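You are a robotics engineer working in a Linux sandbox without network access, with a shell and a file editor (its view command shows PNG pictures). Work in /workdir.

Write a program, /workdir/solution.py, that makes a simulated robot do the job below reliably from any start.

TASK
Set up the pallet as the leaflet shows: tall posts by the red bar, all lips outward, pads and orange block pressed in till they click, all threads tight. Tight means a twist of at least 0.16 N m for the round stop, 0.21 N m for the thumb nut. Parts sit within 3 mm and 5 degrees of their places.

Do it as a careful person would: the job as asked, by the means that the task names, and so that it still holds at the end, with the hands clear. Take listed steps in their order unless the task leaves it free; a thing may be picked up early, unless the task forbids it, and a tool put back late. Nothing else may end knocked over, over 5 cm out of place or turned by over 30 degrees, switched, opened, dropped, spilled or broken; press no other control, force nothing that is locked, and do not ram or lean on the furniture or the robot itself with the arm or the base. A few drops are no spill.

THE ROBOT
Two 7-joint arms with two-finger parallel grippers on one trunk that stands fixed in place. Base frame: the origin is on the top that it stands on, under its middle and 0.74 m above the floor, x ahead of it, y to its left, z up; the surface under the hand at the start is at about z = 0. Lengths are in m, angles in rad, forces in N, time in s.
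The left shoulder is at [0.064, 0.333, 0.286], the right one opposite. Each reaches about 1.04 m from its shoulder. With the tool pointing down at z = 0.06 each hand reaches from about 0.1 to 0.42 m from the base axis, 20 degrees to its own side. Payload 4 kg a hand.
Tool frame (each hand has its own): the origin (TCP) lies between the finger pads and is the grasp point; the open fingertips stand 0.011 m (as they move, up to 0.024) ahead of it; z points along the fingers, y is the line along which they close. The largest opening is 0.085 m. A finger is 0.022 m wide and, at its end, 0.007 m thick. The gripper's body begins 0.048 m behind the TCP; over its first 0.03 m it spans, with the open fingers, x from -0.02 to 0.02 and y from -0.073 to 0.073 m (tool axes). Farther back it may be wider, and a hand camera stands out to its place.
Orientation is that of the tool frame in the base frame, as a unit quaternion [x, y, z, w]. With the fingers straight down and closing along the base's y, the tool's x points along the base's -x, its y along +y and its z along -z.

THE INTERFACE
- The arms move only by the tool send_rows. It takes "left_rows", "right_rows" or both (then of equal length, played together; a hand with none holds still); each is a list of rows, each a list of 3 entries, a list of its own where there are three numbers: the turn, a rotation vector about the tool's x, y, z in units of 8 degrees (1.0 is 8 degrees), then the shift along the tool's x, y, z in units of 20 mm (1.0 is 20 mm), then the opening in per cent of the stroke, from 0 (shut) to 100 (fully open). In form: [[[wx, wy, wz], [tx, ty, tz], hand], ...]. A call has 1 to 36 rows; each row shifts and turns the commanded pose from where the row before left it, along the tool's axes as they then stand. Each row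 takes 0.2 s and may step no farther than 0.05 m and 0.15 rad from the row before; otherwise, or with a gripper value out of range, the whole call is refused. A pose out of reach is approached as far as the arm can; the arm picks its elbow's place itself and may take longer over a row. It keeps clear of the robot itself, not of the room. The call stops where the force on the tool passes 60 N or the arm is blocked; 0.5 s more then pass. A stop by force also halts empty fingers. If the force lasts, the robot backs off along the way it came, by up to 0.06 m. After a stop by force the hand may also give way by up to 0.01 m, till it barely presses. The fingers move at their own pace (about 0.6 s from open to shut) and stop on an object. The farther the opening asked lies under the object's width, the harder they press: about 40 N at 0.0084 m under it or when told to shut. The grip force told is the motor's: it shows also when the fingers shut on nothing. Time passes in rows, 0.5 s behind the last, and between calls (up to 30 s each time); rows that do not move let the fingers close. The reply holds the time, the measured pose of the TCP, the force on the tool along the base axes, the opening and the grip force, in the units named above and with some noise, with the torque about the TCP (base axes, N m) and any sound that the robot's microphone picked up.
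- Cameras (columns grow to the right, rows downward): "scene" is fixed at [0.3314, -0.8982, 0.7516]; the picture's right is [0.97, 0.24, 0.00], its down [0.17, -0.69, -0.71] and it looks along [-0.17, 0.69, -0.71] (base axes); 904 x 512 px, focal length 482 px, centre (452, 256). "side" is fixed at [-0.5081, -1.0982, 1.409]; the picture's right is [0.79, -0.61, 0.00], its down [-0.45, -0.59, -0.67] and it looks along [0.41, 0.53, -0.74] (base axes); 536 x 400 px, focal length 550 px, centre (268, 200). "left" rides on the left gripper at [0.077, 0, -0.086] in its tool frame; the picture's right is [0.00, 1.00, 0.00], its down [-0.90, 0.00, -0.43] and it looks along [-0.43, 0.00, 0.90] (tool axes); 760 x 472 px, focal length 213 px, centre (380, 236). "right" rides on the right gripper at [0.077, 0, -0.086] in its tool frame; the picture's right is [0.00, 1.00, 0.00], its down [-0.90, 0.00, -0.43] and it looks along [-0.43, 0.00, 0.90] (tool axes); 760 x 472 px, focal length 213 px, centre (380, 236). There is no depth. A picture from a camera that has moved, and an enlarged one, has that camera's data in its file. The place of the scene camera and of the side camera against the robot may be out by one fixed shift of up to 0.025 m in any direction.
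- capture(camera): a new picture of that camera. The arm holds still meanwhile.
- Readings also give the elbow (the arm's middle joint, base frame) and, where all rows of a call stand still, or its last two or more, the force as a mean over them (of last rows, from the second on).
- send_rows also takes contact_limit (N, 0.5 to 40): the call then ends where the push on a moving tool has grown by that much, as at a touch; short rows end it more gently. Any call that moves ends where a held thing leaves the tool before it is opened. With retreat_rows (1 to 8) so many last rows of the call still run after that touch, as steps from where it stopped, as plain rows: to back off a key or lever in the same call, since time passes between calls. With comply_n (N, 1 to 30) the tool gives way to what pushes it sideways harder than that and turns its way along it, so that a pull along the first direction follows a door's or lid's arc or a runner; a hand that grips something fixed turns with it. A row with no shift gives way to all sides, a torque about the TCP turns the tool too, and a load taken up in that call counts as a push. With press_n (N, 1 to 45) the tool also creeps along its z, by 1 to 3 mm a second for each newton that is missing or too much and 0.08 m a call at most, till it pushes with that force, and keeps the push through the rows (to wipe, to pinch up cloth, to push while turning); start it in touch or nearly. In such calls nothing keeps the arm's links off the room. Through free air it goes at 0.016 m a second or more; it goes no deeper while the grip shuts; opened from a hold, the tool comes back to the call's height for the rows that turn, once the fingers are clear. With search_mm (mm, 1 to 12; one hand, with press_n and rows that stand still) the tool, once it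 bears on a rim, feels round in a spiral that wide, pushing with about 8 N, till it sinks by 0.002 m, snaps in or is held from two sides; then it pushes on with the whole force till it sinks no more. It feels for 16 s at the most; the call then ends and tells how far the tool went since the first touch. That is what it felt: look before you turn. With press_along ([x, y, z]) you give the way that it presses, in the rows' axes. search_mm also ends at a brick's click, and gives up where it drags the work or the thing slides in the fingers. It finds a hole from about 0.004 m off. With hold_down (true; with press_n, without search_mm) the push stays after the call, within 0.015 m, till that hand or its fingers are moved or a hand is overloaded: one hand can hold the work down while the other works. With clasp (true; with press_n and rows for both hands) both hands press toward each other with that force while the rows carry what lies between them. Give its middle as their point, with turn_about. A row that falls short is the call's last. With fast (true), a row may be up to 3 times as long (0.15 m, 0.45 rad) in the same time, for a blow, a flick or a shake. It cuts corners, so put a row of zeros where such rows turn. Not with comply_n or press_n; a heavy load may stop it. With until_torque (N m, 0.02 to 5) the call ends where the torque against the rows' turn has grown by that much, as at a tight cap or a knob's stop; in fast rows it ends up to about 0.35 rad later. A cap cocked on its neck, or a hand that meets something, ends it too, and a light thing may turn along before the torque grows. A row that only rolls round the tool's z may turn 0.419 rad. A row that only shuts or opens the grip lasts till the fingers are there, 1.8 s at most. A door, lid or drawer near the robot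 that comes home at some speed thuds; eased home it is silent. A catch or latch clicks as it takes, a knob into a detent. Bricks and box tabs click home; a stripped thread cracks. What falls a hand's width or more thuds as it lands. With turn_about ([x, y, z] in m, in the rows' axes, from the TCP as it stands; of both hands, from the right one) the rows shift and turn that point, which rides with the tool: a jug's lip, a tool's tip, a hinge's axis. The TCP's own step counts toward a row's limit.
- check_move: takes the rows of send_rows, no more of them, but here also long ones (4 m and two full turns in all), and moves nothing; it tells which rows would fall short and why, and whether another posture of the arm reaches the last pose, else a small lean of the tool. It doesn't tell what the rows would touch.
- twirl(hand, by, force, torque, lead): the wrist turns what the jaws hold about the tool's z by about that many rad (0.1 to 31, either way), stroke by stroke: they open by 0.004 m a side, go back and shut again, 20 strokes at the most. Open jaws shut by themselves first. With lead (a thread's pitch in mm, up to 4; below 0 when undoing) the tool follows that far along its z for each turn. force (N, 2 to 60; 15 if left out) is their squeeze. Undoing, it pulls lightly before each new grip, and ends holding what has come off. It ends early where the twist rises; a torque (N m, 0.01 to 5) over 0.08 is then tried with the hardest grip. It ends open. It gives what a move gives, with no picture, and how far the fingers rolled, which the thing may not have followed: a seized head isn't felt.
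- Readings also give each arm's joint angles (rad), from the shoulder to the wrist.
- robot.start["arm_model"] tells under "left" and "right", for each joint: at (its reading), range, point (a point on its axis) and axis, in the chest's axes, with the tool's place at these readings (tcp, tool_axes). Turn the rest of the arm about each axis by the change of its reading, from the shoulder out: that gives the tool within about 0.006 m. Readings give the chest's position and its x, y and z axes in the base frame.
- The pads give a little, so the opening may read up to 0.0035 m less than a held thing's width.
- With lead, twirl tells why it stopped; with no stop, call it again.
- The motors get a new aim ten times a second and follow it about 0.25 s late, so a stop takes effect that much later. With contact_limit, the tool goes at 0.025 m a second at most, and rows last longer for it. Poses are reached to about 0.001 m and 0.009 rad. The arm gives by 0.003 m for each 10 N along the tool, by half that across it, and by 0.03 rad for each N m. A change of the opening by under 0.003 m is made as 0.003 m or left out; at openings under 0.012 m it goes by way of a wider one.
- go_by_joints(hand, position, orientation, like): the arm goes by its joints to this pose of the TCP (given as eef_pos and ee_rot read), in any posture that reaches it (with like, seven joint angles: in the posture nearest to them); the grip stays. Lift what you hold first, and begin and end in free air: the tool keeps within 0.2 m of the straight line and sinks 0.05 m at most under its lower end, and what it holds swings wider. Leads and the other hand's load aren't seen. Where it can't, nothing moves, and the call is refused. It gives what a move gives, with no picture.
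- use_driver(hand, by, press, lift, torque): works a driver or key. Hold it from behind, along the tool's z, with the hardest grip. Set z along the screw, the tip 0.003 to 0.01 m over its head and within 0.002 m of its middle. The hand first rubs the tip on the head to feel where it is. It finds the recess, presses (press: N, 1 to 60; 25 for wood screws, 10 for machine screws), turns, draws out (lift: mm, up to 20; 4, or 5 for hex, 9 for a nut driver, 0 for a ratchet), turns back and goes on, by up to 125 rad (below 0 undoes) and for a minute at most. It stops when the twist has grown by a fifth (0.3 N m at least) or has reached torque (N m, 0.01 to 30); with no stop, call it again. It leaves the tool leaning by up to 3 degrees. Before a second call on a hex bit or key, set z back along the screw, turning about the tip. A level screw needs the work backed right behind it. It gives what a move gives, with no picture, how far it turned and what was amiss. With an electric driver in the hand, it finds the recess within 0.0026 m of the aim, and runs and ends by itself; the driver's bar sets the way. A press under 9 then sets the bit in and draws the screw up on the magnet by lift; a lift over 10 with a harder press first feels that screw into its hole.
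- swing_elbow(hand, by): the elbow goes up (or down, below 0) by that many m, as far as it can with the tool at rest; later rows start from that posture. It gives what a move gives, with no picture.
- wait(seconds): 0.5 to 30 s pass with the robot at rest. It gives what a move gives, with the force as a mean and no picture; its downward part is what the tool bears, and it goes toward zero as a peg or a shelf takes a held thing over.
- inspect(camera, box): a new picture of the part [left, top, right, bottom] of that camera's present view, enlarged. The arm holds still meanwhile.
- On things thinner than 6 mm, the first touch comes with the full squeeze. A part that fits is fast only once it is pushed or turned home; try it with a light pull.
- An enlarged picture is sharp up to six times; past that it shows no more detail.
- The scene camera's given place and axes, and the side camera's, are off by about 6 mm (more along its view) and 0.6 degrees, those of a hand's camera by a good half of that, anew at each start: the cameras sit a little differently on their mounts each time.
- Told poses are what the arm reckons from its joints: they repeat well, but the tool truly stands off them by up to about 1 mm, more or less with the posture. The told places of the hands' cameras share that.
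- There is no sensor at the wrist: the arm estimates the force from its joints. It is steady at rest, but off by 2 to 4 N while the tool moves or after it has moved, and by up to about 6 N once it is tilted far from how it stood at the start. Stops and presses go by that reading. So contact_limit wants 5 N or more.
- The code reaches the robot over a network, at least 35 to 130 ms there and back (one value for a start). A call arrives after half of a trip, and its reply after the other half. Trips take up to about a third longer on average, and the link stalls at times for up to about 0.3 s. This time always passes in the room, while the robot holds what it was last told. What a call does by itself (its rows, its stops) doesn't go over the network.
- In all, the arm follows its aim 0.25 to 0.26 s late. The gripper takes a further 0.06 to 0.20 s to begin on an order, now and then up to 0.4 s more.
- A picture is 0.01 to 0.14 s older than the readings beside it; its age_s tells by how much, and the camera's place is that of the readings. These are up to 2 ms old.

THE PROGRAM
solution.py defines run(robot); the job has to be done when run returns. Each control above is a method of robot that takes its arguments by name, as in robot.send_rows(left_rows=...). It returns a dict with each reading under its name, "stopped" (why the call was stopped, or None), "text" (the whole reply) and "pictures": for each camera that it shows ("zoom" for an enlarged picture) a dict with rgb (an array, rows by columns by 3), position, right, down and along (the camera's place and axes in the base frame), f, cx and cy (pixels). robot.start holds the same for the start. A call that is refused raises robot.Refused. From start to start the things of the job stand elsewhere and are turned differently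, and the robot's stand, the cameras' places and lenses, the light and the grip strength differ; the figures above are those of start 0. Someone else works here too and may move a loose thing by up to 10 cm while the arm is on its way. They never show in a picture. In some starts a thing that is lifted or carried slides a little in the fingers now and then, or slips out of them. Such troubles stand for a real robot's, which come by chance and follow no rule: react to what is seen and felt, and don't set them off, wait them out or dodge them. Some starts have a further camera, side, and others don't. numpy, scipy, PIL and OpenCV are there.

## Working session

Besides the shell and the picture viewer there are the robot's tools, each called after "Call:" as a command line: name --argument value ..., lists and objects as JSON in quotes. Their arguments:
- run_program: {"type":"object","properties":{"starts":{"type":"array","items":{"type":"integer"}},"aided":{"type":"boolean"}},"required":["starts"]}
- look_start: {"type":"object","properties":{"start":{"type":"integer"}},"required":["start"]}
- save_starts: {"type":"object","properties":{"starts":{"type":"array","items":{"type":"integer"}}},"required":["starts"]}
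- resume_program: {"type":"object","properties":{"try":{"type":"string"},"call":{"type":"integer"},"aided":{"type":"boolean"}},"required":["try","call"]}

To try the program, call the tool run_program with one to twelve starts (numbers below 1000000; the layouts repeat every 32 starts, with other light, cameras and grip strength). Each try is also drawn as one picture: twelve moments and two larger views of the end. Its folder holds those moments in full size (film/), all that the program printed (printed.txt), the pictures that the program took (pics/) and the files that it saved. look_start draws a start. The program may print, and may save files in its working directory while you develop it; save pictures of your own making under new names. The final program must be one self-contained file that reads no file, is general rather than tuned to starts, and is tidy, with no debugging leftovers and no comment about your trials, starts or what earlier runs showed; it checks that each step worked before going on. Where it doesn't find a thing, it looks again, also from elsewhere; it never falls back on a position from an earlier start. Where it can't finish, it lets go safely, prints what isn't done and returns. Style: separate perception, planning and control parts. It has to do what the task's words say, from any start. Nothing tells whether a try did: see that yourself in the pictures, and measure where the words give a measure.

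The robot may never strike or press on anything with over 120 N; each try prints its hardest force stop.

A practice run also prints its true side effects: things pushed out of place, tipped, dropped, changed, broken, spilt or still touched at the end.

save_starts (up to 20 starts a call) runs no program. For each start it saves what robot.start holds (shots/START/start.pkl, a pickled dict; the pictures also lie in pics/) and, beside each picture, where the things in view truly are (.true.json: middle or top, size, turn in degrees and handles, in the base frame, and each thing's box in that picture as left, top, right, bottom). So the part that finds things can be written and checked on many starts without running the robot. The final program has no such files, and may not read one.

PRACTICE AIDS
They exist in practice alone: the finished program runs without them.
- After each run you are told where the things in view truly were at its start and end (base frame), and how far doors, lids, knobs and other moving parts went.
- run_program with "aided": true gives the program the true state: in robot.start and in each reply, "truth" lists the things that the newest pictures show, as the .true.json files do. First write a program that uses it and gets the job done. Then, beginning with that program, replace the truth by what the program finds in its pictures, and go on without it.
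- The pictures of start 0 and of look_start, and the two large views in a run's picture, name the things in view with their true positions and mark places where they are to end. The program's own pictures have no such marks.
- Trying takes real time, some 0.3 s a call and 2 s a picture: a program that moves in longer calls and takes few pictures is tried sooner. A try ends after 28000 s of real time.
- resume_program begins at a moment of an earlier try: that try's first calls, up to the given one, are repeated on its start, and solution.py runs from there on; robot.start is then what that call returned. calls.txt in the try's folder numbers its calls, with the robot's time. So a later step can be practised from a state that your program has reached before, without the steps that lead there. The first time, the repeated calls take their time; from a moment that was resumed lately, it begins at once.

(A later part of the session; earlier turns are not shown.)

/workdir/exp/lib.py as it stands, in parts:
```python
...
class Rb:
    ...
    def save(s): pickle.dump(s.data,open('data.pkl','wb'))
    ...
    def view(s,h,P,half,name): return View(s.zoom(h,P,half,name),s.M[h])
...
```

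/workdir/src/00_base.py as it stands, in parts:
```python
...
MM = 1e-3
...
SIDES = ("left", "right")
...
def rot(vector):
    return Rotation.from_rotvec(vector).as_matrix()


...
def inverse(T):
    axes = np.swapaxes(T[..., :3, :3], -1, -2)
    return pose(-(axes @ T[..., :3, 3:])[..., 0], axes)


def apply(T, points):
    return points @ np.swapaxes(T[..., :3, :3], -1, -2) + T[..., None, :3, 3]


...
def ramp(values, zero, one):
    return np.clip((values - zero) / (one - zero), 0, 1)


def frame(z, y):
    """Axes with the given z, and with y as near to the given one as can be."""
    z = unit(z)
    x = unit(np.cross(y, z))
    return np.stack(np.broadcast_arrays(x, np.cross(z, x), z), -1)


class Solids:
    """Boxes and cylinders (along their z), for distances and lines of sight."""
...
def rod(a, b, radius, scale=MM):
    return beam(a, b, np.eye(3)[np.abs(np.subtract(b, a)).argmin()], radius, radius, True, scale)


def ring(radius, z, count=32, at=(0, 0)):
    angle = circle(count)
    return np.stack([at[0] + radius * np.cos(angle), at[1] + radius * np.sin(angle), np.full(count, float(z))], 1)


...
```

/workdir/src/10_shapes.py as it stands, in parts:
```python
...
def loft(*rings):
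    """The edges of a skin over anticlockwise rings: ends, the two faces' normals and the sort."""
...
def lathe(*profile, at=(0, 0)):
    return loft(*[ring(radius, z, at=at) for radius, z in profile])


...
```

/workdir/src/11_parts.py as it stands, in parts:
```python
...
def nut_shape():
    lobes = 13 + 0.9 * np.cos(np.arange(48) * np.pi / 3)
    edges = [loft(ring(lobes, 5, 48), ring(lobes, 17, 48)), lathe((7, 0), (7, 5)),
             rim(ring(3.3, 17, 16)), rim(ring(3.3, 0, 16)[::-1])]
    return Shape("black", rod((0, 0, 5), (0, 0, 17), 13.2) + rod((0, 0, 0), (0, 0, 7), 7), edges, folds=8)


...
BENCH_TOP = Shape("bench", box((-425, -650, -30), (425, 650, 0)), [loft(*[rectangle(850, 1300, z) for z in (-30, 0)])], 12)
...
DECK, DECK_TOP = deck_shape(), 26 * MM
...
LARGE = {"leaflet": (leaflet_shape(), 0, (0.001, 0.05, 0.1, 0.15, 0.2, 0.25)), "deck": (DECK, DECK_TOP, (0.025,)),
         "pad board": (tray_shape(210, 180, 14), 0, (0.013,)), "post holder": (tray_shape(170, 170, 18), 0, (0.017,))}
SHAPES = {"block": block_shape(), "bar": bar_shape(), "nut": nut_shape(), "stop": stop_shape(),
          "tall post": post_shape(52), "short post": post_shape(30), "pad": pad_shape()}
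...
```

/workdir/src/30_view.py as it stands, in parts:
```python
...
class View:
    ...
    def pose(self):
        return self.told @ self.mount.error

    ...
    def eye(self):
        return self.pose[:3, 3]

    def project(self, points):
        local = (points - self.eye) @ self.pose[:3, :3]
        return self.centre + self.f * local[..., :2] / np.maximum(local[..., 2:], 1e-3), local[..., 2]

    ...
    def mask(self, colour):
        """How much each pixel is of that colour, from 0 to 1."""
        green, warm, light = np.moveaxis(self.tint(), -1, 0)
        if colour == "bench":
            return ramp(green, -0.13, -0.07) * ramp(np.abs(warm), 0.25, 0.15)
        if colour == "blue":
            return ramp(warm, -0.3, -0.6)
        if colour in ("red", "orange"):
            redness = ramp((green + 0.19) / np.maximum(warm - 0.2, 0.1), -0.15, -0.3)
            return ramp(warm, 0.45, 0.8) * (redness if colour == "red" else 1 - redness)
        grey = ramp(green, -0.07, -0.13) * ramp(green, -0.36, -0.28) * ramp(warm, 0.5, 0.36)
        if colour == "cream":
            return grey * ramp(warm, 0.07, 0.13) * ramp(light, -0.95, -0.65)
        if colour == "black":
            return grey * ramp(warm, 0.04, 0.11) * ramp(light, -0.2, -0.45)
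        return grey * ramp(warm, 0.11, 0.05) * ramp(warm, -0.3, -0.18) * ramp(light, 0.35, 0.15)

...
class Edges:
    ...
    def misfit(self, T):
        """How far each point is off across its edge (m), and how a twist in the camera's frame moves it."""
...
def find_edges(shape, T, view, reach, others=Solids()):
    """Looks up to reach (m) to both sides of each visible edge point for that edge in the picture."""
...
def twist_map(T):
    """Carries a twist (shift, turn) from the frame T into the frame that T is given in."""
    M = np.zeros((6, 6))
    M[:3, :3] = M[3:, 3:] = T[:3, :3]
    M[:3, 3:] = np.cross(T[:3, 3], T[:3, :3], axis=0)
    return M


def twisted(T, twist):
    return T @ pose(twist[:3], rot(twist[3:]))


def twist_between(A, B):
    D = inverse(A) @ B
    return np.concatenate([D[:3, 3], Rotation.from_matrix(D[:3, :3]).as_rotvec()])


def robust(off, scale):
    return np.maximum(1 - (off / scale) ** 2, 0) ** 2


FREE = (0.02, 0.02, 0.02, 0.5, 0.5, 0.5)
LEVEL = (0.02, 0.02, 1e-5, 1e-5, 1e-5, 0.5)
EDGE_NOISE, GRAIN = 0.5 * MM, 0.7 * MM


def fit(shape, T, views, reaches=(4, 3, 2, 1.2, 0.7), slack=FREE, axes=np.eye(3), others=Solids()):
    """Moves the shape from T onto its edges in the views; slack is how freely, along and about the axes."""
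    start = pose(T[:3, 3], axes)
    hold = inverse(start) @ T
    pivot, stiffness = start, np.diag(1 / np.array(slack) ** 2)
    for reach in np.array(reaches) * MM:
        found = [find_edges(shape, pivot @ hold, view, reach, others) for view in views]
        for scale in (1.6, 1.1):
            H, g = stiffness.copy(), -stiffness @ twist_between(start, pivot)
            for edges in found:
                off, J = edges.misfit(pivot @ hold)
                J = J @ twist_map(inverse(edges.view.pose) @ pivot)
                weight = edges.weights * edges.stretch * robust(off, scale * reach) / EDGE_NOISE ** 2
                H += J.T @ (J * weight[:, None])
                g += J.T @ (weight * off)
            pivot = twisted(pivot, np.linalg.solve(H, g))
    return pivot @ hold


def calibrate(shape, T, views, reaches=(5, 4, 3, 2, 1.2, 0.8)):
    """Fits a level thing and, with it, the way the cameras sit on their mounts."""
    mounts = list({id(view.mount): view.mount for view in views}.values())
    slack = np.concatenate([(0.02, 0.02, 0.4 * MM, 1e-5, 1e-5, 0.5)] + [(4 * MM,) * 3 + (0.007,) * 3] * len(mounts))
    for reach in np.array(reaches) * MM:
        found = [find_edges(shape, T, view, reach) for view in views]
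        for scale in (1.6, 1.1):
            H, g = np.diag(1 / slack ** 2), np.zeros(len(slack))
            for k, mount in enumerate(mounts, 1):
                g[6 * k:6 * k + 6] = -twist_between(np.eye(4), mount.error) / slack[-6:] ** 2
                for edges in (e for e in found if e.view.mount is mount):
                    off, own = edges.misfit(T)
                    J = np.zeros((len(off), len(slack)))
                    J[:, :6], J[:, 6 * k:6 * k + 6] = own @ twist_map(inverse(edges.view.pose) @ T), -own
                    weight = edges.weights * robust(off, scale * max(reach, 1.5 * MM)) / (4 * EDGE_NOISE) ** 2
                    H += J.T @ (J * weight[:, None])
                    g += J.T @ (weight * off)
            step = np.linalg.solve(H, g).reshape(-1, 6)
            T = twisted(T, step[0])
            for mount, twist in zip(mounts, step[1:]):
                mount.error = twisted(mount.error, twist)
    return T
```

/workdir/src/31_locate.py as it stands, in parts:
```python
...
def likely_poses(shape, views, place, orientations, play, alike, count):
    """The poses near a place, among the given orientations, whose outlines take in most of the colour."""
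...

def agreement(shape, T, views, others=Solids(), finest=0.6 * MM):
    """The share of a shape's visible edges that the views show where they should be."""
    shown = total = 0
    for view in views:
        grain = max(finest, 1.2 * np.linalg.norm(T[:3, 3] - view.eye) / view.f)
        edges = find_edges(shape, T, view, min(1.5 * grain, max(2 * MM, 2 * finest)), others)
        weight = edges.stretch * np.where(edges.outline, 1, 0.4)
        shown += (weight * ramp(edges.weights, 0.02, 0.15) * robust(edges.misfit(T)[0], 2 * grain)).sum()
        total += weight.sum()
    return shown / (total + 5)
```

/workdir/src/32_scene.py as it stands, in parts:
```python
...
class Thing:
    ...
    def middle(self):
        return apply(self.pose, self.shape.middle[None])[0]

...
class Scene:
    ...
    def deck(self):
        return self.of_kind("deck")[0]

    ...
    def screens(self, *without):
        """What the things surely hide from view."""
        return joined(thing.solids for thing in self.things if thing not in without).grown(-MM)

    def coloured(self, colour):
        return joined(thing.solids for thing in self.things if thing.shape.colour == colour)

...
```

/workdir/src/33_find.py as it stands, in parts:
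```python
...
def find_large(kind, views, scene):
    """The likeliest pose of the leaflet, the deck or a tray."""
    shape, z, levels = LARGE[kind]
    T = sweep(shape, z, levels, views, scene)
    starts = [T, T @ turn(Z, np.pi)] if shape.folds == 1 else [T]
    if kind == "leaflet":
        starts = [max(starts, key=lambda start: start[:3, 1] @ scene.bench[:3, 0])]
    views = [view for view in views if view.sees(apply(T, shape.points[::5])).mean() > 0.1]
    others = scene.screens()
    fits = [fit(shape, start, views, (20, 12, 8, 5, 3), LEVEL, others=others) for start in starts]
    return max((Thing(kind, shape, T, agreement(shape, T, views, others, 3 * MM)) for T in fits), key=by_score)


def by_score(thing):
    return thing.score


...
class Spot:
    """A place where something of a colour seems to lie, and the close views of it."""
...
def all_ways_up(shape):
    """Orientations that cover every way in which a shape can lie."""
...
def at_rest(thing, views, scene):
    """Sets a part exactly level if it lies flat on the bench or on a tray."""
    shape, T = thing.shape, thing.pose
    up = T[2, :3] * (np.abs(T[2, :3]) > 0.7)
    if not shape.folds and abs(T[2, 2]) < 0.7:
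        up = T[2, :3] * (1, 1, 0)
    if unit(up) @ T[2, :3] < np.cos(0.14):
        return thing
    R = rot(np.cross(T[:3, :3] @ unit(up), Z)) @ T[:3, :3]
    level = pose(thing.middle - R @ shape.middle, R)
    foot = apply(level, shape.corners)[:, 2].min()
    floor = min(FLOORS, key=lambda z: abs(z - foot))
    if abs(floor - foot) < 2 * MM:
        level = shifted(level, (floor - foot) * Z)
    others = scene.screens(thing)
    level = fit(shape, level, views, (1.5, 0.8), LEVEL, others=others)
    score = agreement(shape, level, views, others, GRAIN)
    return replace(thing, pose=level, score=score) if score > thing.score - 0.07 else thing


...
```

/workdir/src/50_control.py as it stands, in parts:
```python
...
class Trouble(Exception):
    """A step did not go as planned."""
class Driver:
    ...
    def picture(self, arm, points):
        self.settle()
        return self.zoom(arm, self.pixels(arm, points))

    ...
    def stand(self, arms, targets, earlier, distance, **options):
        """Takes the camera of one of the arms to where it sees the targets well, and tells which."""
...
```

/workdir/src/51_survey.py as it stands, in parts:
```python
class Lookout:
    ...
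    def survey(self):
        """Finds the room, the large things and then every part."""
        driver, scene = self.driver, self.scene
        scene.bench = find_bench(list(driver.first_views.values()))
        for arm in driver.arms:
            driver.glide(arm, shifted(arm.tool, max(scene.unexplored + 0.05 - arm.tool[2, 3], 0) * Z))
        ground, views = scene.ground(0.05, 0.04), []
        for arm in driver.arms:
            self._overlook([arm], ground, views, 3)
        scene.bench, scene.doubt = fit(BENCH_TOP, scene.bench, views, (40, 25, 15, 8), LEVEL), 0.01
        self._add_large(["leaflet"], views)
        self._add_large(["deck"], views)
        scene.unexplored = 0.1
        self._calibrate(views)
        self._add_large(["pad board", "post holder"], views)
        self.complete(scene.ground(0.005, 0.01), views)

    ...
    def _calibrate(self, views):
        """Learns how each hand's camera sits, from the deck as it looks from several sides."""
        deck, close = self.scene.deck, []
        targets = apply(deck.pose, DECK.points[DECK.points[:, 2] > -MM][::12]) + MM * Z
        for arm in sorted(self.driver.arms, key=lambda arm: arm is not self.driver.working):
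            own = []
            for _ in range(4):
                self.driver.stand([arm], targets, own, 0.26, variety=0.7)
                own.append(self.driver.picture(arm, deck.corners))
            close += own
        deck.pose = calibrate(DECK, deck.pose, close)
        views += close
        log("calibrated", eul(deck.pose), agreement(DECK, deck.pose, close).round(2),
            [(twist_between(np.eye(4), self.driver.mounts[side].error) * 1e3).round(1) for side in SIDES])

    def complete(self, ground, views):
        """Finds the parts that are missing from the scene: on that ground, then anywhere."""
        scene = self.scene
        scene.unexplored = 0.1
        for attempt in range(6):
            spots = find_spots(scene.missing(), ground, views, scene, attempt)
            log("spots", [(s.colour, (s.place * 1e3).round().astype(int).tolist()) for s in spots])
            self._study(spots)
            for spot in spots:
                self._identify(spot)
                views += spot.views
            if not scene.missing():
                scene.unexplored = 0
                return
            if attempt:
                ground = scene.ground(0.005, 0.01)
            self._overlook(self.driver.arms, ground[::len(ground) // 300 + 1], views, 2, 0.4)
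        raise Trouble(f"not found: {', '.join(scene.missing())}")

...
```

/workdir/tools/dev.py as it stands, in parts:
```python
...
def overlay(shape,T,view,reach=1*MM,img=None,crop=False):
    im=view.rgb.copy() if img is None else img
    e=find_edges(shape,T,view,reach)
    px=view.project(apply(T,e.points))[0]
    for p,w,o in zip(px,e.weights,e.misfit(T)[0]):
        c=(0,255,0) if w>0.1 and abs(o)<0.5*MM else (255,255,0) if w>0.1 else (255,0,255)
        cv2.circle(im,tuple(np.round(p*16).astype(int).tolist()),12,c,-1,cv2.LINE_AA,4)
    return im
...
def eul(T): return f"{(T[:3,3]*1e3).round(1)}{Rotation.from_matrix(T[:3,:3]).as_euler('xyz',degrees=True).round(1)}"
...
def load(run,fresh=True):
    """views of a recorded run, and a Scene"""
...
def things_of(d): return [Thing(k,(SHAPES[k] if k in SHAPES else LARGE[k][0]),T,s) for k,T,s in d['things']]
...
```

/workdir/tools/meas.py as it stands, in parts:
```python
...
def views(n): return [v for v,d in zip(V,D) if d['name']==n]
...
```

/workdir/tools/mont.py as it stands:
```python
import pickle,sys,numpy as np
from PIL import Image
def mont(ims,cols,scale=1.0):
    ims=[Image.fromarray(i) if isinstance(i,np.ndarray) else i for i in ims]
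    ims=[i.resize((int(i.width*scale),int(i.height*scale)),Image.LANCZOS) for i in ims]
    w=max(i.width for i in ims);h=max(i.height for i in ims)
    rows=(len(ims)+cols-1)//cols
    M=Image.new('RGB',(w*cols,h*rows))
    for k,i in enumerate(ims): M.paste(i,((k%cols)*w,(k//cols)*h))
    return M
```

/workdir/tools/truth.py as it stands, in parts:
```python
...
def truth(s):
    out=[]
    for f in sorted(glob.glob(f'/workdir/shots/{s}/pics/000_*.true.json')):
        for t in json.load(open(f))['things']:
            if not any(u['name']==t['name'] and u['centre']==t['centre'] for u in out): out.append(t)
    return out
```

View /workdir/view/a.png

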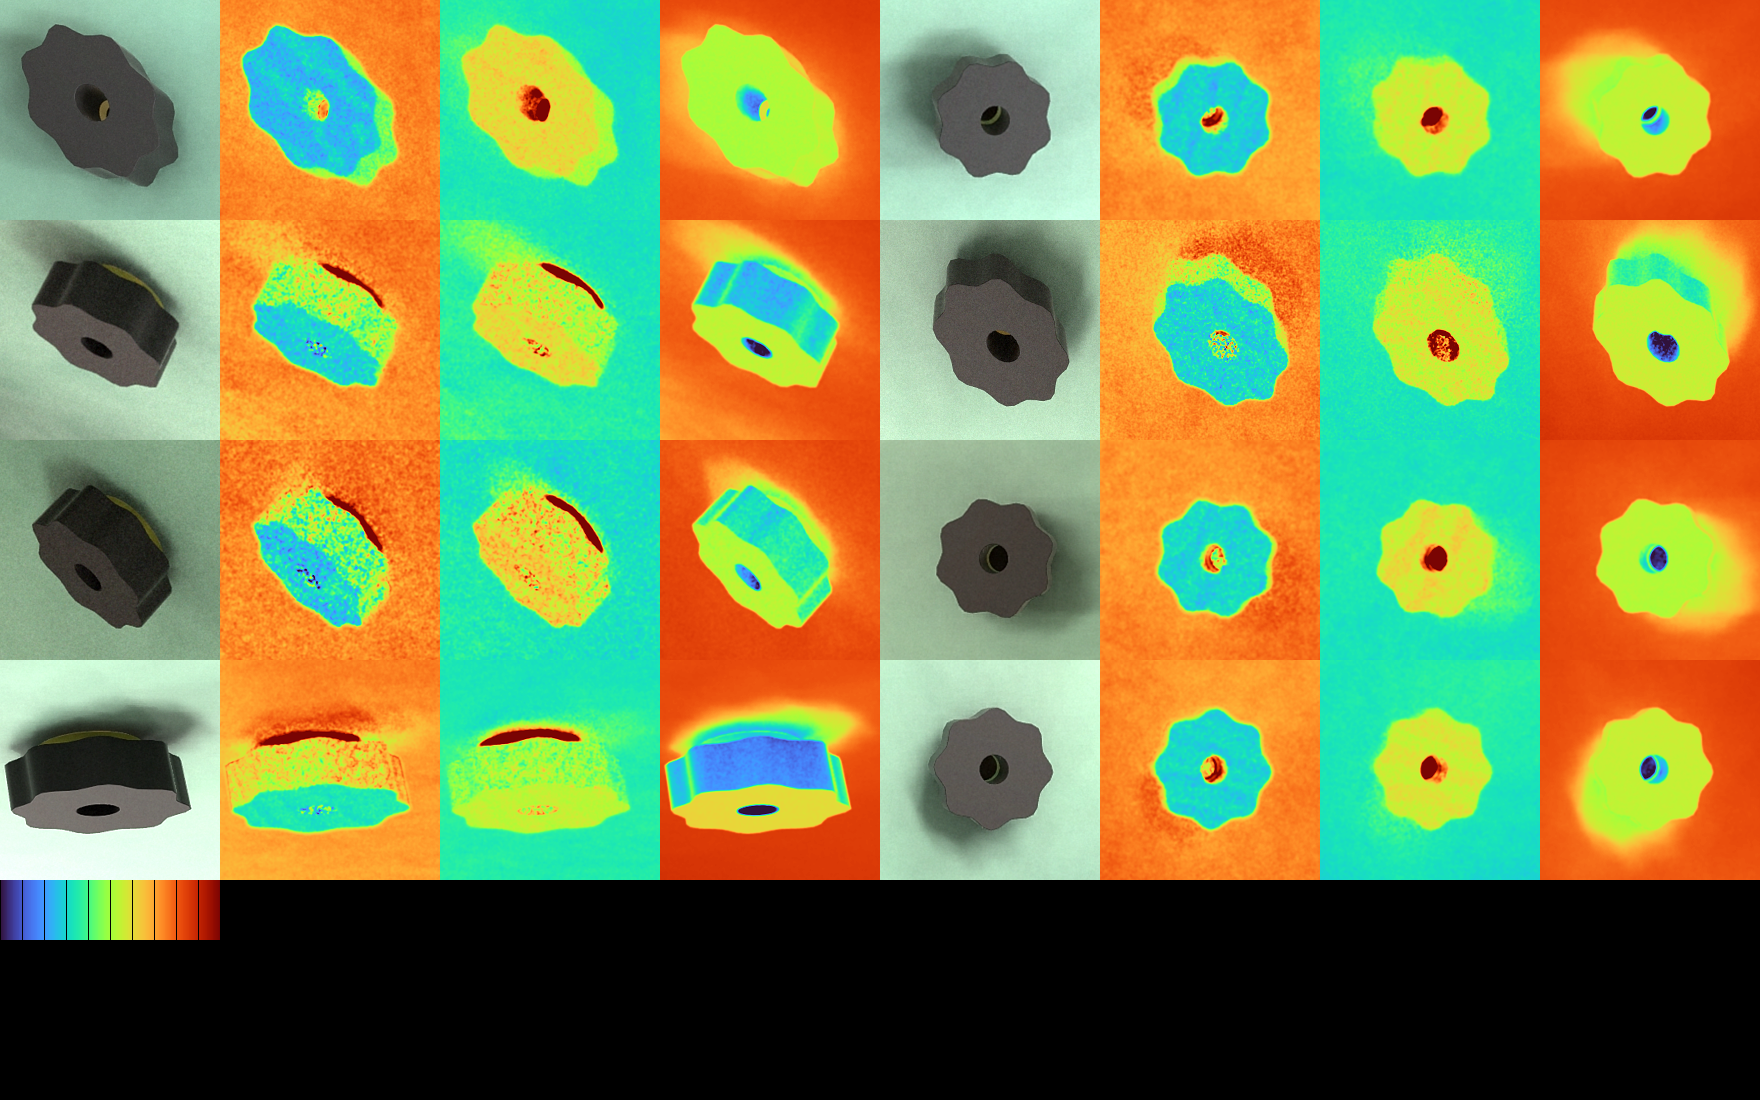

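```bash
cd /workdir && python3 - <<'E'
p='/workdir/src/30_view.py'; s=open(p).read()
s=s.replace('''        if colour in ("red", "orange"):
            redness = ramp((green + 0.19) / np.maximum(warm - 0.2, 0.1), -0.15, -0.3)
            return ramp(warm, 0.45, 0.8) * (redness if colour == "red" else 1 - redness)
''','''        hue = (green + 0.19) / np.maximum(warm - 0.2, 0.1)
        if colour in ("red", "orange"):
            return ramp(warm, 0.45, 0.8) * (ramp(hue, -0.15, -0.3) if colour == "red" else ramp(hue, -0.3, -0.15))
        if colour == "black":
            dark = np.maximum(ramp(green, -0.03, -0.09) * ramp(light, -0.2, -0.45), ramp(light, -1.05, -1.3))
            brass = ramp(warm, 0.45, 0.7) * ramp(hue, 0.15, 0.25)
            return np.maximum(dark * ramp(warm, 0.02, 0.09) * ramp(warm, 0.6, 0.45), brass)
''')
s=s.replace('''        if colour == "black":
            return grey * ramp(warm, 0.04, 0.11) * ramp(light, -0.2, -0.45)
''','')
s=s.replace('''        grey = ramp(green, -0.07, -0.13) *''','''        grey = ramp(green, -0.05, -0.12) *''')
s=s.replace("ramp(warm, 0.07, 0.13) * ramp(light, -0.95, -0.65)","ramp(warm, 0.06, 0.12) * ramp(light, -1.1, -0.7)")
a=s.index('def fit('); b=s.index('def calibrate')
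s=s[:a]+'''def fit(shape, T, views, reaches=(4, 3, 2, 1.2, 0.7), slack=FREE, axes=np.eye(3), others=Solids(), doubt=0.6 * MM):
    """Moves a shape from T onto its edges in the views; gives its pose and how well it then agrees with them.

    slack is how freely it moves, along and about the axes; doubt is how far each view may be off by itself.
    """
    start = pivot = pose(apply(T, shape.middle[None])[0], axes)
    hold = inverse(start) @ T
    sights = [pose(axes=frame(axes.T @ (start[:3, 3] - view.eye), axes.T @ view.pose[:3, 1])) for view in views]
    nudges = np.zeros((len(views), 6))
    spread = np.array([1, 1, 3.5] + [0.4 / shape.radius] * 3) * doubt

    def seen_by(k):
        return twisted(pivot @ sights[k], nudges[k]) @ inverse(sights[k]) @ hold

    for reach in np.array(reaches) * MM:
        found = [find_edges(shape, seen_by(k), view, reach, others) for k, view in enumerate(views)]
        stiffness = np.concatenate([slack] + [spread * min(1, 3 * doubt / reach) ** 3] * len(views)) ** -2.0
        for scale in (1.6, 1.1):
            H, g = np.diag(stiffness), -stiffness * np.append(twist_between(start, pivot), nudges)
            for k, edges in enumerate(found):
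                off, J = edges.misfit(seen_by(k))
                J = J @ twist_map(inverse(edges.view.pose) @ pivot)
                J = np.hstack([J, J @ twist_map(sights[k])])
                weight = edges.weights * edges.stretch * robust(off, scale * reach) / EDGE_NOISE ** 2
                which = np.r_[:6, 6 * k + 6:6 * k + 12]
                H[np.ix_(which, which)] += J.T @ (J * weight[:, None])
                g[which] += J.T @ (weight * off)
            step = np.linalg.solve(H, g).reshape(-1, 6)
            pivot, nudges = twisted(pivot, step[0]), nudges + step[1:]
    shown, total = np.sum([agreement(shape, seen_by(k), view, others, doubt) for k, view in enumerate(views)], 0)
    return pivot @ hold, shown / (total + 5) - 0.003 * ((nudges / spread) ** 2).sum(1).mean()


def agreement(shape, T, view, others, finest):
    """How many of a shape's edge points a view shows where they should be, and how many it ought to."""
    grain = max(finest, 0.5 * MM, 1.2 * np.linalg.norm(T[:3, 3] - view.eye) / view.f)
    edges = find_edges(shape, T, view, min(1.5 * grain, max(2 * MM, 2 * finest)), others)
    weight = edges.stretch * np.where(edges.outline, 1, 0.4)
    return (weight * ramp(edges.weights, 0.02, 0.15) * robust(edges.misfit(T)[0], 2 * grain)).sum(), weight.sum()


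'''+s[b:]
s=s.replace("EDGE_NOISE, GRAIN = 0.5 * MM, 0.7 * MM","EDGE_NOISE = 0.7 * MM")
open(p,'w').write(s)
p='/workdir/src/31_locate.py'; s=open(p).read()
s=s[:s.index('\n\ndef agreement')]
open(p,'w').write(s)
p='/workdir/src/33_find.py'; s=open(p).read()
a=s.index('    others = scene.screens()\n    fits'); b=s.index('def by_score')
s=s[:a]+'''    return max((Thing(kind, shape, *fit(shape, start, views, (20, 12, 8, 5, 3), LEVEL, others=scene.screens(), doubt=2 * MM))
                for start in starts), key=by_score)


'''+s[b:]
a=s.index('    others = scene.screens(thing)')
s=s[:a]+'''    level, score = fit(shape, level, views, (1.5, 1, 0.7), LEVEL, others=scene.screens(thing))
    return replace(thing, pose=level, score=score) if score > thing.score - 0.05 else thing


def recognise(spot, kinds, scene):
    """Which of those kinds of part lies at a spot, and how."""
    alike, others, found = scene.coloured(spot.colour), scene.screens(), []

    def fitted(kind, T, reaches):
        return Thing(kind, SHAPES[kind], *fit(SHAPES[kind], T, spot.views[:4], reaches, others=others))

    for kind in kinds:
        shape = SHAPES[kind]
        play, reaches = min(0.006 + 0.35 * shape.radius, 0.022), np.array([4, 3, 1.8, 1.1]) * min(shape.radius / 0.02, 1.2)
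        starts = likely_poses(shape, spot.views[:4], spot.place, all_ways_up(shape), play, alike, 8)
        best = max((fitted(kind, T, reaches) for T in starts), key=by_score)
        flips = [best.pose @ pose(shape.middle - R @ shape.middle, R) for R in rot(np.pi * np.array([0 * X, X, Y, Z]))]
        tried = [fitted(kind, T, (2.5, 1.5, 1, 0.7)) for T in flips]
        log("   flips", kind, [round(float(t.score), 2) for t in tried])
        found += tried
    return at_rest(max(found, key=by_score), spot.views, scene)
'''
open(p,'w').write(s)
p='/workdir/src/11_parts.py'; s=open(p).read()
s=s.replace("edges = [loft(ring(lobes, 5, 48), ring(lobes, 17, 48)), lathe((7, 0), (7, 5)),","edges = [loft(ring(lobes, 4, 48), ring(lobes, 17, 48)), lathe((8, 0), (8, 4)),")
s=s.replace("rod((0, 0, 5), (0, 0, 17), 13.2) + rod((0, 0, 0), (0, 0, 7), 7)","rod((0, 0, 4), (0, 0, 17), 13.2) + rod((0, 0, 0), (0, 0, 6), 8)")
open(p,'w').write(s)
p='/workdir/src/51_survey.py'; s=open(p).read()
s=s.replace("fit(BENCH_TOP, scene.bench, views, (40, 25, 15, 8), LEVEL), 0.01","fit(BENCH_TOP, scene.bench, views, (40, 25, 15, 8), LEVEL)[0], 0.01")
s=s.replace("agreement(DECK, deck.pose, close).round(2)","fit(DECK, deck.pose, close, (1,))[1].round(2)")
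open(p,'w').write(s)
E
cat > tools/rec.py <<'E'
exec(open('/workdir/tools/dev.py').read())
from truth import truth
COL={'tall post':'cream','short post':'cream','round stop':'cream','end bar':'red','rest pad':'blue','data block':'orange','thumb nut':'black'}
KIND={'round stop':'stop','end bar':'bar','rest pad':'pad','data block':'block','thumb nut':'nut'}
FL=[]
def log(*a): FL.append(a[1:])
def spots_of(run):
    s=int(run.split('start')[1]); views,sc,d=load(run,False); sc.bench=d['bench']; sc.things=[t for t in things_of(d) if t.kind in LARGE]
    for t in truth(s%32):
        if t['name'] not in COL: continue
        P=np.array(t['centre']); vs=[v for v in views if v.f>500 and v.camera in SIDES and np.linalg.norm(v.project(P[None])[0]-v.size/2)<90 and v.project(P[None])[1]>0.1]
        yield t,KIND.get(t['name'],t['name']),Spot(COL[t['name']],P+np.random.default_rng(0).normal(size=3)*0.004,vs[:4]),sc
if __name__=='__main__':
  for run in sys.argv[2:]:
    for t,kind,sp,sc in spots_of(run):
        if sys.argv[1]!='all' and sp.colour not in sys.argv[1]: continue
        if len(sp.views)<2: print('few views',kind); continue
        FL.clear(); t0=time.time(); th=recognise(sp,[k for k in SHAPES if SHAPES[k].colour==sp.colour],sc)
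        tilt=np.degrees(np.arccos(np.clip(th.pose[2,2],-1,1)))
        allf=sorted({x for f in FL for x in f[1]},reverse=True)
        print(run[-2:],kind,'OK' if th.kind==kind else 'WRONG',f'{th.score:.2f}',((th.middle-t['centre'])*1e3).round(1),f"tilt {tilt:.0f}/{t['tilt']}",allf[:4],f'{time.time()-t0:.0f}s')
E
export PYTHONPATH=$PYTHONPATH:tools OMP_NUM_THREADS=1; python3 tools/rec.py all 013_start11 013_start17 > /tmp/1 & python3 tools/rec.py all 013_start19 013_start24 >/tmp/2; wait; cat /tmp/1 /tmp/2
```

```text
11 tall post OK 0.96 [-0.4 -0.6  0. ] tilt 0/0 [0.96, 0.76, 0.6, 0.52] 3s
11 tall post OK 0.93 [-0.3 -0.   0. ] tilt 0/0 [0.93, 0.63, 0.51, 0.46] 4s
11 short post OK 0.94 [-0.8 -0.7  0. ] tilt 0/0 [0.94, 0.52, 0.45, 0.44] 3s
11 short post OK 0.89 [-0.8 -0.7  0. ] tilt 90/90 [0.9, 0.82, 0.72, 0.68] 3s
11 bar OK 0.95 [ 0.1 -0.6  0. ] tilt 90/90 [0.96] 1s
11 pad OK 0.97 [-0.4  0.2  0. ] tilt 0/0 [0.97, 0.68] 1s
11 pad OK 0.96 [0.1 0.2 0. ] tilt 0/0 [0.97, 0.55] 1s
11 pad OK 0.96 [-0.5 -0.6  0. ] tilt 0/0 [0.97, 0.5] 1s
11 pad OK 0.94 [-0.4  0.5  0. ] tilt 0/0 [0.95, 0.57] 0s
11 block OK 0.91 [-0.2 -0.   0. ] tilt 0/0 [0.92, 0.2] 1s
11 stop OK 0.83 [-0.   0.4  1.5] tilt 90/90 [0.83, 0.73, 0.36, 0.3] 4s
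11 nut OK 0.84 [-0.6  1.2  1.9] tilt 90/90 [0.84, 0.58] 1s
11 nut OK 0.95 [-0.4  0.9 -0.5] tilt 0/0 [0.95, 0.57] 0s
17 tall post OK 0.92 [ 2.5 -1.5 -0. ] tilt 0/0 [0.93, 0.64, 0.62, 0.45] 3s
17 tall post OK 0.92 [ 0.2 -0.4 -2.5] tilt 51/51 [0.92, 0.7, 0.63, 0.61] 3s
17 short post OK 0.92 [ 0.6  1.1 -1.9] tilt 0/0 [0.92, 0.52, 0.44, 0.39] 3s
17 short post OK 0.82 [2.3 1.6 0.1] tilt 0/0 [0.82, 0.81, 0.5, 0.47] 3s
17 bar OK 0.92 [ 1.5 -0.  -0. ] tilt 180/0 [0.93] 1s
17 pad OK 0.95 [ 1.9  0.3 -0. ] tilt 0/0 [0.96, 0.72] 0s
17 pad OK 0.94 [-0.  -0.1 -1.9] tilt 1/0 [0.94, 0.39] 0s
17 pad OK 0.58 [-1.3  0.5 -1.8] tilt 67/0 [0.58, 0.38] 0s
17 pad OK 0.78 [ 0.5 -0.  -0.1] tilt 180/180 [0.78, 0.38] 1s
17 block OK 0.92 [ 0.1 -2.1 -0. ] tilt 0/0 [0.93, 0.44] 1s
17 stop OK 0.95 [ 1.6 -1.  -2.1] tilt 75/75 [0.95, 0.84, 0.34, 0.29] 2s
17 nut OK 0.79 [ 2.4  0.5 -0.5] tilt 0/0 [0.78, 0.59] 1s
17 nut OK 0.93 [ 0.1 -1.2 -0.5] tilt 0/0 [0.93, 0.63] 1s
19 tall post OK 0.91 [ 0.4 -0.6  0. ] tilt 0/0 [0.92, 0.6, 0.52, 0.48] 3s
19 tall post OK 0.92 [ 1.  1. -0.] tilt 0/0 [0.92, 0.56, 0.54, 0.46] 3s
19 short post OK 0.88 [ 1.9 -0.5  0.6] tilt 0/0 [0.88, 0.51, 0.47, 0.46] 4s
19 short post OK 0.88 [1.7 0.  0.6] tilt 0/0 [0.88, 0.5, 0.45, 0.39] 4s
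19 bar OK 0.95 [1.3 0.3 0.4] tilt 0/0 [0.95] 1s
19 pad OK 0.93 [2.4 1.2 2.4] tilt 4/0 [0.93, 0.58] 1s
19 pad OK 0.81 [1.3 0.7 2.4] tilt 0/0 [0.8, 0.47] 1s
19 pad OK 0.92 [ 1.6 -0.2 -0. ] tilt 0/0 [0.93, 0.47] 1s
19 pad OK 0.83 [1.5 0.8 1.9] tilt 179/180 [0.83, 0.52] 1s
19 block OK 0.87 [ 0.4 -0.   1.1] tilt 45/45 [0.87, 0.29] 1s
few views stop
19 nut OK 0.94 [ 0.5  0.6 -0.4] tilt 1/0 [0.94, 0.45] 1s
19 nut OK 0.92 [-0.1  0.9  1.7] tilt 0/0 [0.92, 0.48] 1s
24 tall post OK 0.87 [-0.3 -0.2  0. ] tilt 0/0 [0.87, 0.7, 0.55, 0.46] 3s
24 tall post OK 0.90 [-1.3 -1.5  0. ] tilt 0/0 [0.9, 0.6, 0.55, 0.54] 3s
24 short post OK 0.89 [-0.5  1.4  0. ] tilt 0/0 [0.89, 0.55, 0.47, 0.45] 3s
24 short post OK 0.92 [-0.8  0.4  0. ] tilt 0/0 [0.93, 0.64, 0.58, 0.46] 3s
24 bar OK 0.95 [ 0.6  0.7 -0. ] tilt 0/0 [0.96] 1s
24 pad OK 0.90 [ 0.4  1.7 -0. ] tilt 0/0 [0.92, 0.51] 0s
24 pad OK 0.93 [ 0.4  2.1 -0. ] tilt 0/0 [0.94, 0.55] 1s
24 pad OK 0.91 [ 0.   2.6 -0. ] tilt 0/0 [0.94, 0.52] 1s
24 pad OK 0.86 [-1.3  0.5 -0. ] tilt 90/90 [0.86, 0.43] 0s
24 block OK 0.95 [-0.6  0.3 -0. ] tilt 0/0 [0.96, 0.44] 1s
24 stop OK 0.97 [-0.7  0.4  0.5] tilt 90/90 [0.97, 0.89, 0.33, 0.29] 3s
24 nut OK 0.88 [ 0.3  1.2 -0.1] tilt 90/90 [0.88, 0.41] 1s
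24 nut OK 0.90 [-1.2 -0.1 -0.5] tilt 0/0 [0.9, 0.42] 1s
```

```bash
cd /workdir && cat > /tmp/c.py <<'E'
exec(open('/workdir/tools/rec.py').read().split("if __name__")[0])
from scipy.optimize import least_squares
for run in sys.argv[1:]:
    items=[];obs=[]
    views,sc0,d=load(run,False)
    for t,kind,sp,sc in spots_of(run):
        if len(sp.views)<3: continue
        th=recognise(sp,[kind],sc)
        if th.score<0.85: continue
        items.append((np.array(t['centre']),th))
        for v in sp.views:
            T,s=fit(th.shape,th.pose,[v],(2.5,1.5,1,0.7),slack=(0.005,)*3+(1e-4,)*3)
            if s>0.8: obs.append((len(items)-1,v,apply(inverse(v.pose),apply(T,th.shape.middle[None]))[0]))
    # residuals against the true places, in the camera frame, with a mount correction
    for cam in SIDES:
        o=[x for x in obs if x[1].camera==cam]
        if len(o)<8: continue
        def res(x,full=False):
            out=[]
            for i,v,p in o:
                q=apply(inverse(twisted(v.pose,x[:6])),(items[i][0]+x[6:9])[None])[0]
                ax=frame(p,Y); out.append((q-p)@ax*(1,1,1 if full else 0.3))
            return np.array(out)*1e3 if full else np.concatenate([np.ravel(out)*1e3,x[6:9]*1e3*1.0])
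        r=least_squares(res,np.zeros(9)); 
        print(run,cam,len(o),'rms before',np.sqrt((res(np.zeros(9),True)**2).mean(0)).round(2),'after',np.sqrt((res(r.x,True)**2).mean(0)).round(2),'mean depth',res(r.x,True)[:,2].mean().round(2),'corr',(r.x*1e3).round(1))
E
export PYTHONPATH=$PYTHONPATH:tools OMP_NUM_THREADS=1; python3 /tmp/c.py 013_start11 013_start17 > /tmp/1 & python3 /tmp/c.py 013_start19 013_start24 >/tmp/2; wait; cat /tmp/1 /tmp/2; grep -h calib runs/013*/log.txt
```

```text
013_start11 left 35 rms before [0.39 0.87 1.4 ] after [0.34 0.29 1.5 ] mean depth -0.87 corr [-0.4 -0.5  0.3  1.1  1.9  0.6 -0.1 -0.3 -0. ]
013_start17 left 20 rms before [1.34 1.64 2.47] after [0.24 0.31 1.34] mean depth -0.97 corr [ 0.2  1.7 -1.2  2.2  1.5 -7.9  1.3  0.4  0.3]
013_start17 right 8 rms before [1.86 1.98 3.49] after [0.5  0.35 2.24] mean depth -0.89 corr [-4.4  1.8 -1.4  0.6 13.2 -8.2  0.6 -0.2 -0.4]
013_start19 left 37 rms before [1.76 1.14 2.19] after [0.36 0.38 1.5 ] mean depth -0.79 corr [-2.2 -0.7 -0.6 -1.   0.5 -0.3  1.  -0.7 -0. ]
013_start24 left 43 rms before [1.29 0.97 1.64] after [0.7  0.53 1.5 ] mean depth -0.81 corr [-1.7 -0.9 -0.3 -1.3  5.4 -5.3 -0.3  0.8 -0.4]
149s/53 calibrated [ 174.4 -148.1   27.3][0.  0.  3.3] 0.9 [array([ 0.2,  2.6, -6.3, -0.4,  0.8,  1.6]), array([-0.4,  0.5, -3.5,  0.9, -0. ,  5.4])]
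121s/45 calibrated [ 216.3 -131.2   25.2][0.  0.  0.7] 0.77 [array([ 3.3,  1.5,  6.2, -7.1, -5.3, 10.3]), array([ 3. , -0.1,  4.6, -4.4, -6.4, 11.5])]
122s/46 calibrated [216.  -92.3  27.1][-0.  -0.  89.7] 0.78 [array([-1.7, -6. , -7.6,  0.5, -3.1,  1. ]), array([ 2.1,  0.3,  8.3,  3.2,  3.5, -4.1])]
132s/50 calibrated [176.  -73.5  26.4][ -0.   -0.  -92.6] 0.8 [array([-0.5,  2.7, -0.5, -2.1, -3.2,  8.2]), array([ 6.3, -0.9,  4.2, -3.9, -3.6,  3.3])]
```

```bash
cd /workdir && cat > /tmp/b.py <<'E'
exec(open('/workdir/tools/dev.py').read())
views,sc,d=load('013_start17',False); th=things_of(d); D=th[1].pose
vs=[v for v in views if 62<v.time<=121.5 and v.number>20][-8:]
print([(v.number,v.camera,round(v.f)) for v in vs])
for v in vs:
    T,s=fit(DECK,D,[v],(3,2,1,0.7),doubt=0.3*MM); print(round(s,2),eul(T))
mont([overlay(DECK,D,v) for v in vs[:6]],3,0.85).save('view/a.png')
E
python3 /tmp/b.py
```

```text
[(29, 'right', 378), (30, 'right', 364), (31, 'right', 467), (32, 'left', 392), (33, 'left', 454), (34, 'left', 410), (35, 'left', 668)]
0.97 [ 214.8 -131.4   25.1][ 0.3 -0.1  0.6]
0.94 [ 214.9 -131.6   25.7][-0.3 -0.2  0.7]
0.95 [ 216.  -131.4   25.4][-0.1 -0.1  0.6]
0.98 [ 216.9 -131.2   24.9][0.  0.2 0.8]
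0.97 [ 217.3 -131.2   25.3][-0.2 -0.4  0.9]
0.98 [ 216.5 -131.1   25.3][ 0.1 -0.   0.8]
0.94 [ 217.5 -130.8   25. ][-0.2  0.   0.8]
```

View /workdir/view/a.png

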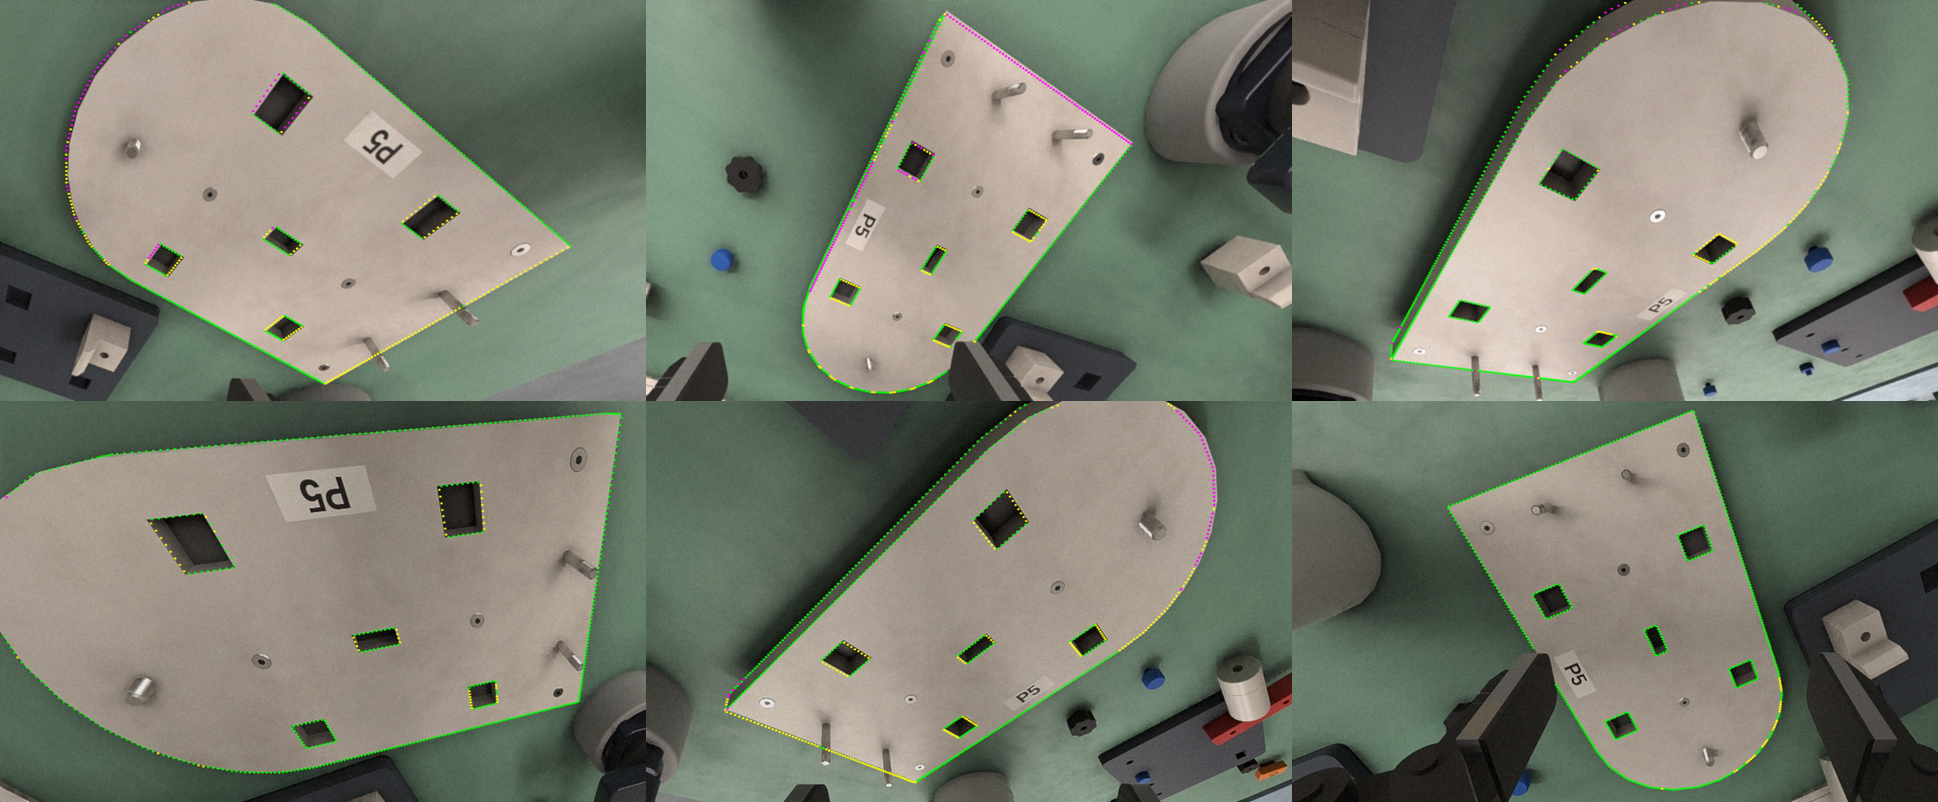

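```bash
cd /workdir && python3 - <<'E'
p='/workdir/src/30_view.py'; s=open(p).read()
s=s[:s.index('\n\ndef calibrate')]
s=s.replace('''def fit(shape, T, views, reaches=(4, 3, 2, 1.2, 0.7), slack=FREE, axes=np.eye(3), others=Solids(), doubt=0.6 * MM):''','''def fit(shape, T, views, reaches, slack=FREE, axes=np.eye(3), others=Solids(), doubt=0.6 * MM, mount=None):''')
s=s.replace('''doubt is how far each view may be off by itself.
''','''doubt is how far each view may be off by itself.
    If the views' common mount is given, it is corrected as well.
''')
a=s.index('        stiffness = np.concatenate([slack]'); b=s.index('    shown, total = np.sum')
s=s[:a]+'''        stiffness = np.concatenate([slack, MOUNT_SLACK] + [spread * min(1, 3 * doubt / reach) ** 3] * len(views)) ** -2.0
        for scale in (1.6, 1.1):
            moved = [twist_between(start, pivot), twist_between(np.eye(4), mount.error if mount else np.eye(4)), *nudges]
            H, g = np.diag(stiffness), -stiffness * np.concatenate(moved)
            for k, edges in enumerate(found):
                off, by_camera = edges.misfit(seen_by(k))
                by_shape = by_camera @ twist_map(inverse(edges.view.pose) @ pivot)
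                J = np.hstack([by_shape, -by_camera * bool(mount), by_shape @ twist_map(sights[k])])
                weight = edges.weights * edges.stretch * robust(off, scale * reach) / EDGE_NOISE ** 2
                which = np.r_[:12, 6 * k + 12:6 * k + 18]
                H[np.ix_(which, which)] += J.T @ (J * weight[:, None])
                g[which] += J.T @ (weight * off)
            step = np.linalg.solve(H, g).reshape(-1, 6)
            pivot, nudges = twisted(pivot, step[0]), nudges + step[2:]
            if mount:
                mount.error = twisted(mount.error, step[1])
'''+s[b:]
s=s.replace("EDGE_NOISE = 0.7 * MM","MOUNT_SLACK = (0.004, 0.004, 0.006, 0.006, 0.006, 0.006)\nEDGE_NOISE = 0.7 * MM")
open(p,'w').write(s)
p='/workdir/src/51_survey.py'; s=open(p).read()
a=s.index('        deck, close = self.scene.deck, []'); b=s.index('    def complete')
s=s[:a]+'''        driver, deck = self.driver, self.scene.deck
        targets = apply(deck.pose, DECK.points[DECK.points[:, 2] > -MM][::12]) + MM * Z
        for arm in sorted(driver.arms, key=lambda arm: arm is not driver.working):
            close = []
            for _ in range(4):
                driver.stand([arm], targets, close, 0.26, variety=0.7)
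                close.append(driver.picture(arm, deck.corners))
            deck.pose, score = fit(DECK, deck.pose, close, (9, 6, 4, 3, 2, 1.2, 0.8, 0.6), (0.02, 0.02, 0.7 * MM, 0.001, 0.001, 0.5),
                                   doubt=0.35 * MM, mount=driver.mounts[arm.side])
            log("calibrated", eul(deck.pose), round(score, 2), (twist_between(np.eye(4), driver.mounts[arm.side].error) * 1e3).round(1))
            if score < 0.6:
                raise Trouble("the deck does not look as it should")
            deck.pose = pose((*deck.pose[:2, 3], DECK_TOP), frame(Z, deck.pose[:3, 1]))
            views += close

'''+s[b:]
open(p,'w').write(s)
E
python3 - <<'E'
s=open('/tmp/c.py').read()
s=s.replace('''    items=[];obs=[]
    views,sc0,d=load(run,False)
''','''    items=[];obs=[]
    views,sc0,d=load(run,True); D=things_of(d)[1].pose; D[2,3]=0.026
    tc=float(open(f'runs/{run}/log.txt').read().split('calibrated')[0].split()[-1].split('s/')[0])
    cal=[v for v in views if v.time<tc+0.6][-8:]; MS={}
    for cam in SIDES:
        vs=[v for v in cal if v.camera==cam]
        T,sco=fit(DECK,D,vs,(9,6,4,3,2,1.2,0.8,0.6),(0.02,0.02,0.7*MM,0.001,0.001,0.5),doubt=0.35*MM,mount=vs[0].mount); MS[cam]=vs[0].mount.error
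        print(cam,len(vs),eul(T),round(sco,2),(twist_between(np.eye(4),MS[cam])*1e3).round(1))
''')
s=s.replace("        if len(sp.views)<3: continue\n","        if len(sp.views)<3: continue\n        for v in sp.views: v.mount.error=MS[v.camera]\n")
open('/tmp/c.py','w').write(s)
E
export PYTHONPATH=$PYTHONPATH:tools OMP_NUM_THREADS=1; python3 /tmp/c.py 013_start11 013_start17 > /tmp/1 & python3 /tmp/c.py 013_start19 013_start24 >/tmp/2; wait; cat /tmp/1 /tmp/2
```

```text
left 4 [ 173.9 -148.7   25.9][-0.  -0.   3.3] 0.96 [-0.1  1.6 -5.1 -0.4  1.8  2.1]
right 4 [ 174.4 -147.9   26.3][0.  0.  3.3] 0.95 [-0.1 -0.3 -3.   0.8 -0.7  4.4]
013_start11 left 35 rms before [0.49 0.47 2.01] after [0.33 0.28 1.42] mean depth -0.62 corr [-0.2  0.6 -0.8  1.2  0.9  0.1 -0.1 -0.4 -0. ]
left 4 [ 217.5 -130.7   26.2][ 0.  -0.   1.2] 0.97 [ 3.5  2.4  5.3 -5.9 -3.8  1.7]
right 4 [ 215.3 -131.3   26.3][-0.  -0.   1.3] 0.96 [ 0.5  1.6  4.9 -2.8  3.7  3.8]
013_start17 left 29 rms before [1.08 1.01 1.52] after [0.27 0.35 1.11] mean depth -0.65 corr [ 0.4  0.4 -0.6 -0.  -1.  -0.2  1.4  0.4  0.1]
013_start17 right 10 rms before [0.57 0.69 3.23] after [0.51 0.44 2.37] mean depth -0.87 corr [-1.4  0.8 -1.4  1.4  3.2  1.9 -0.1 -0.2 -0.3]
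left 4 [217.4 -93.5  26.4][-0.1  0.  89.8] 0.97 [-4.  -7.1 -7.9 -1.1 -2.4  0.8]
right 4 [215.6 -92.4  26.3][-0.1 -0.  89.8] 0.95 [ 1.6  0.1  9.   3.8  5.6 -5.3]
013_start19 left 41 rms before [0.82 0.96 1.93] after [0.41 0.38 1.51] mean depth -0.96 corr [ 0.1  0.5 -0.4  1.  -0.3 -0.2  1.1 -0.7 -0.1]
left 4 [176.5 -73.3  26.4][ -0.    0.  -92.3] 0.97 [-1.7  2.  -0.6 -3.4  0.8  4. ]
right 4 [175.7 -75.2  26.5][  0.    0.  -92.3] 0.98 [ 4.9  0.5  3.2  0.6  2.6 -1.9]
013_start24 left 43 rms before [1.09 0.65 1.58] after [0.7  0.52 1.43] mean depth -0.77 corr [-0.6 -0.2 -0.2 -0.1  1.7 -1.1 -0.3  0.8 -0.4]
```

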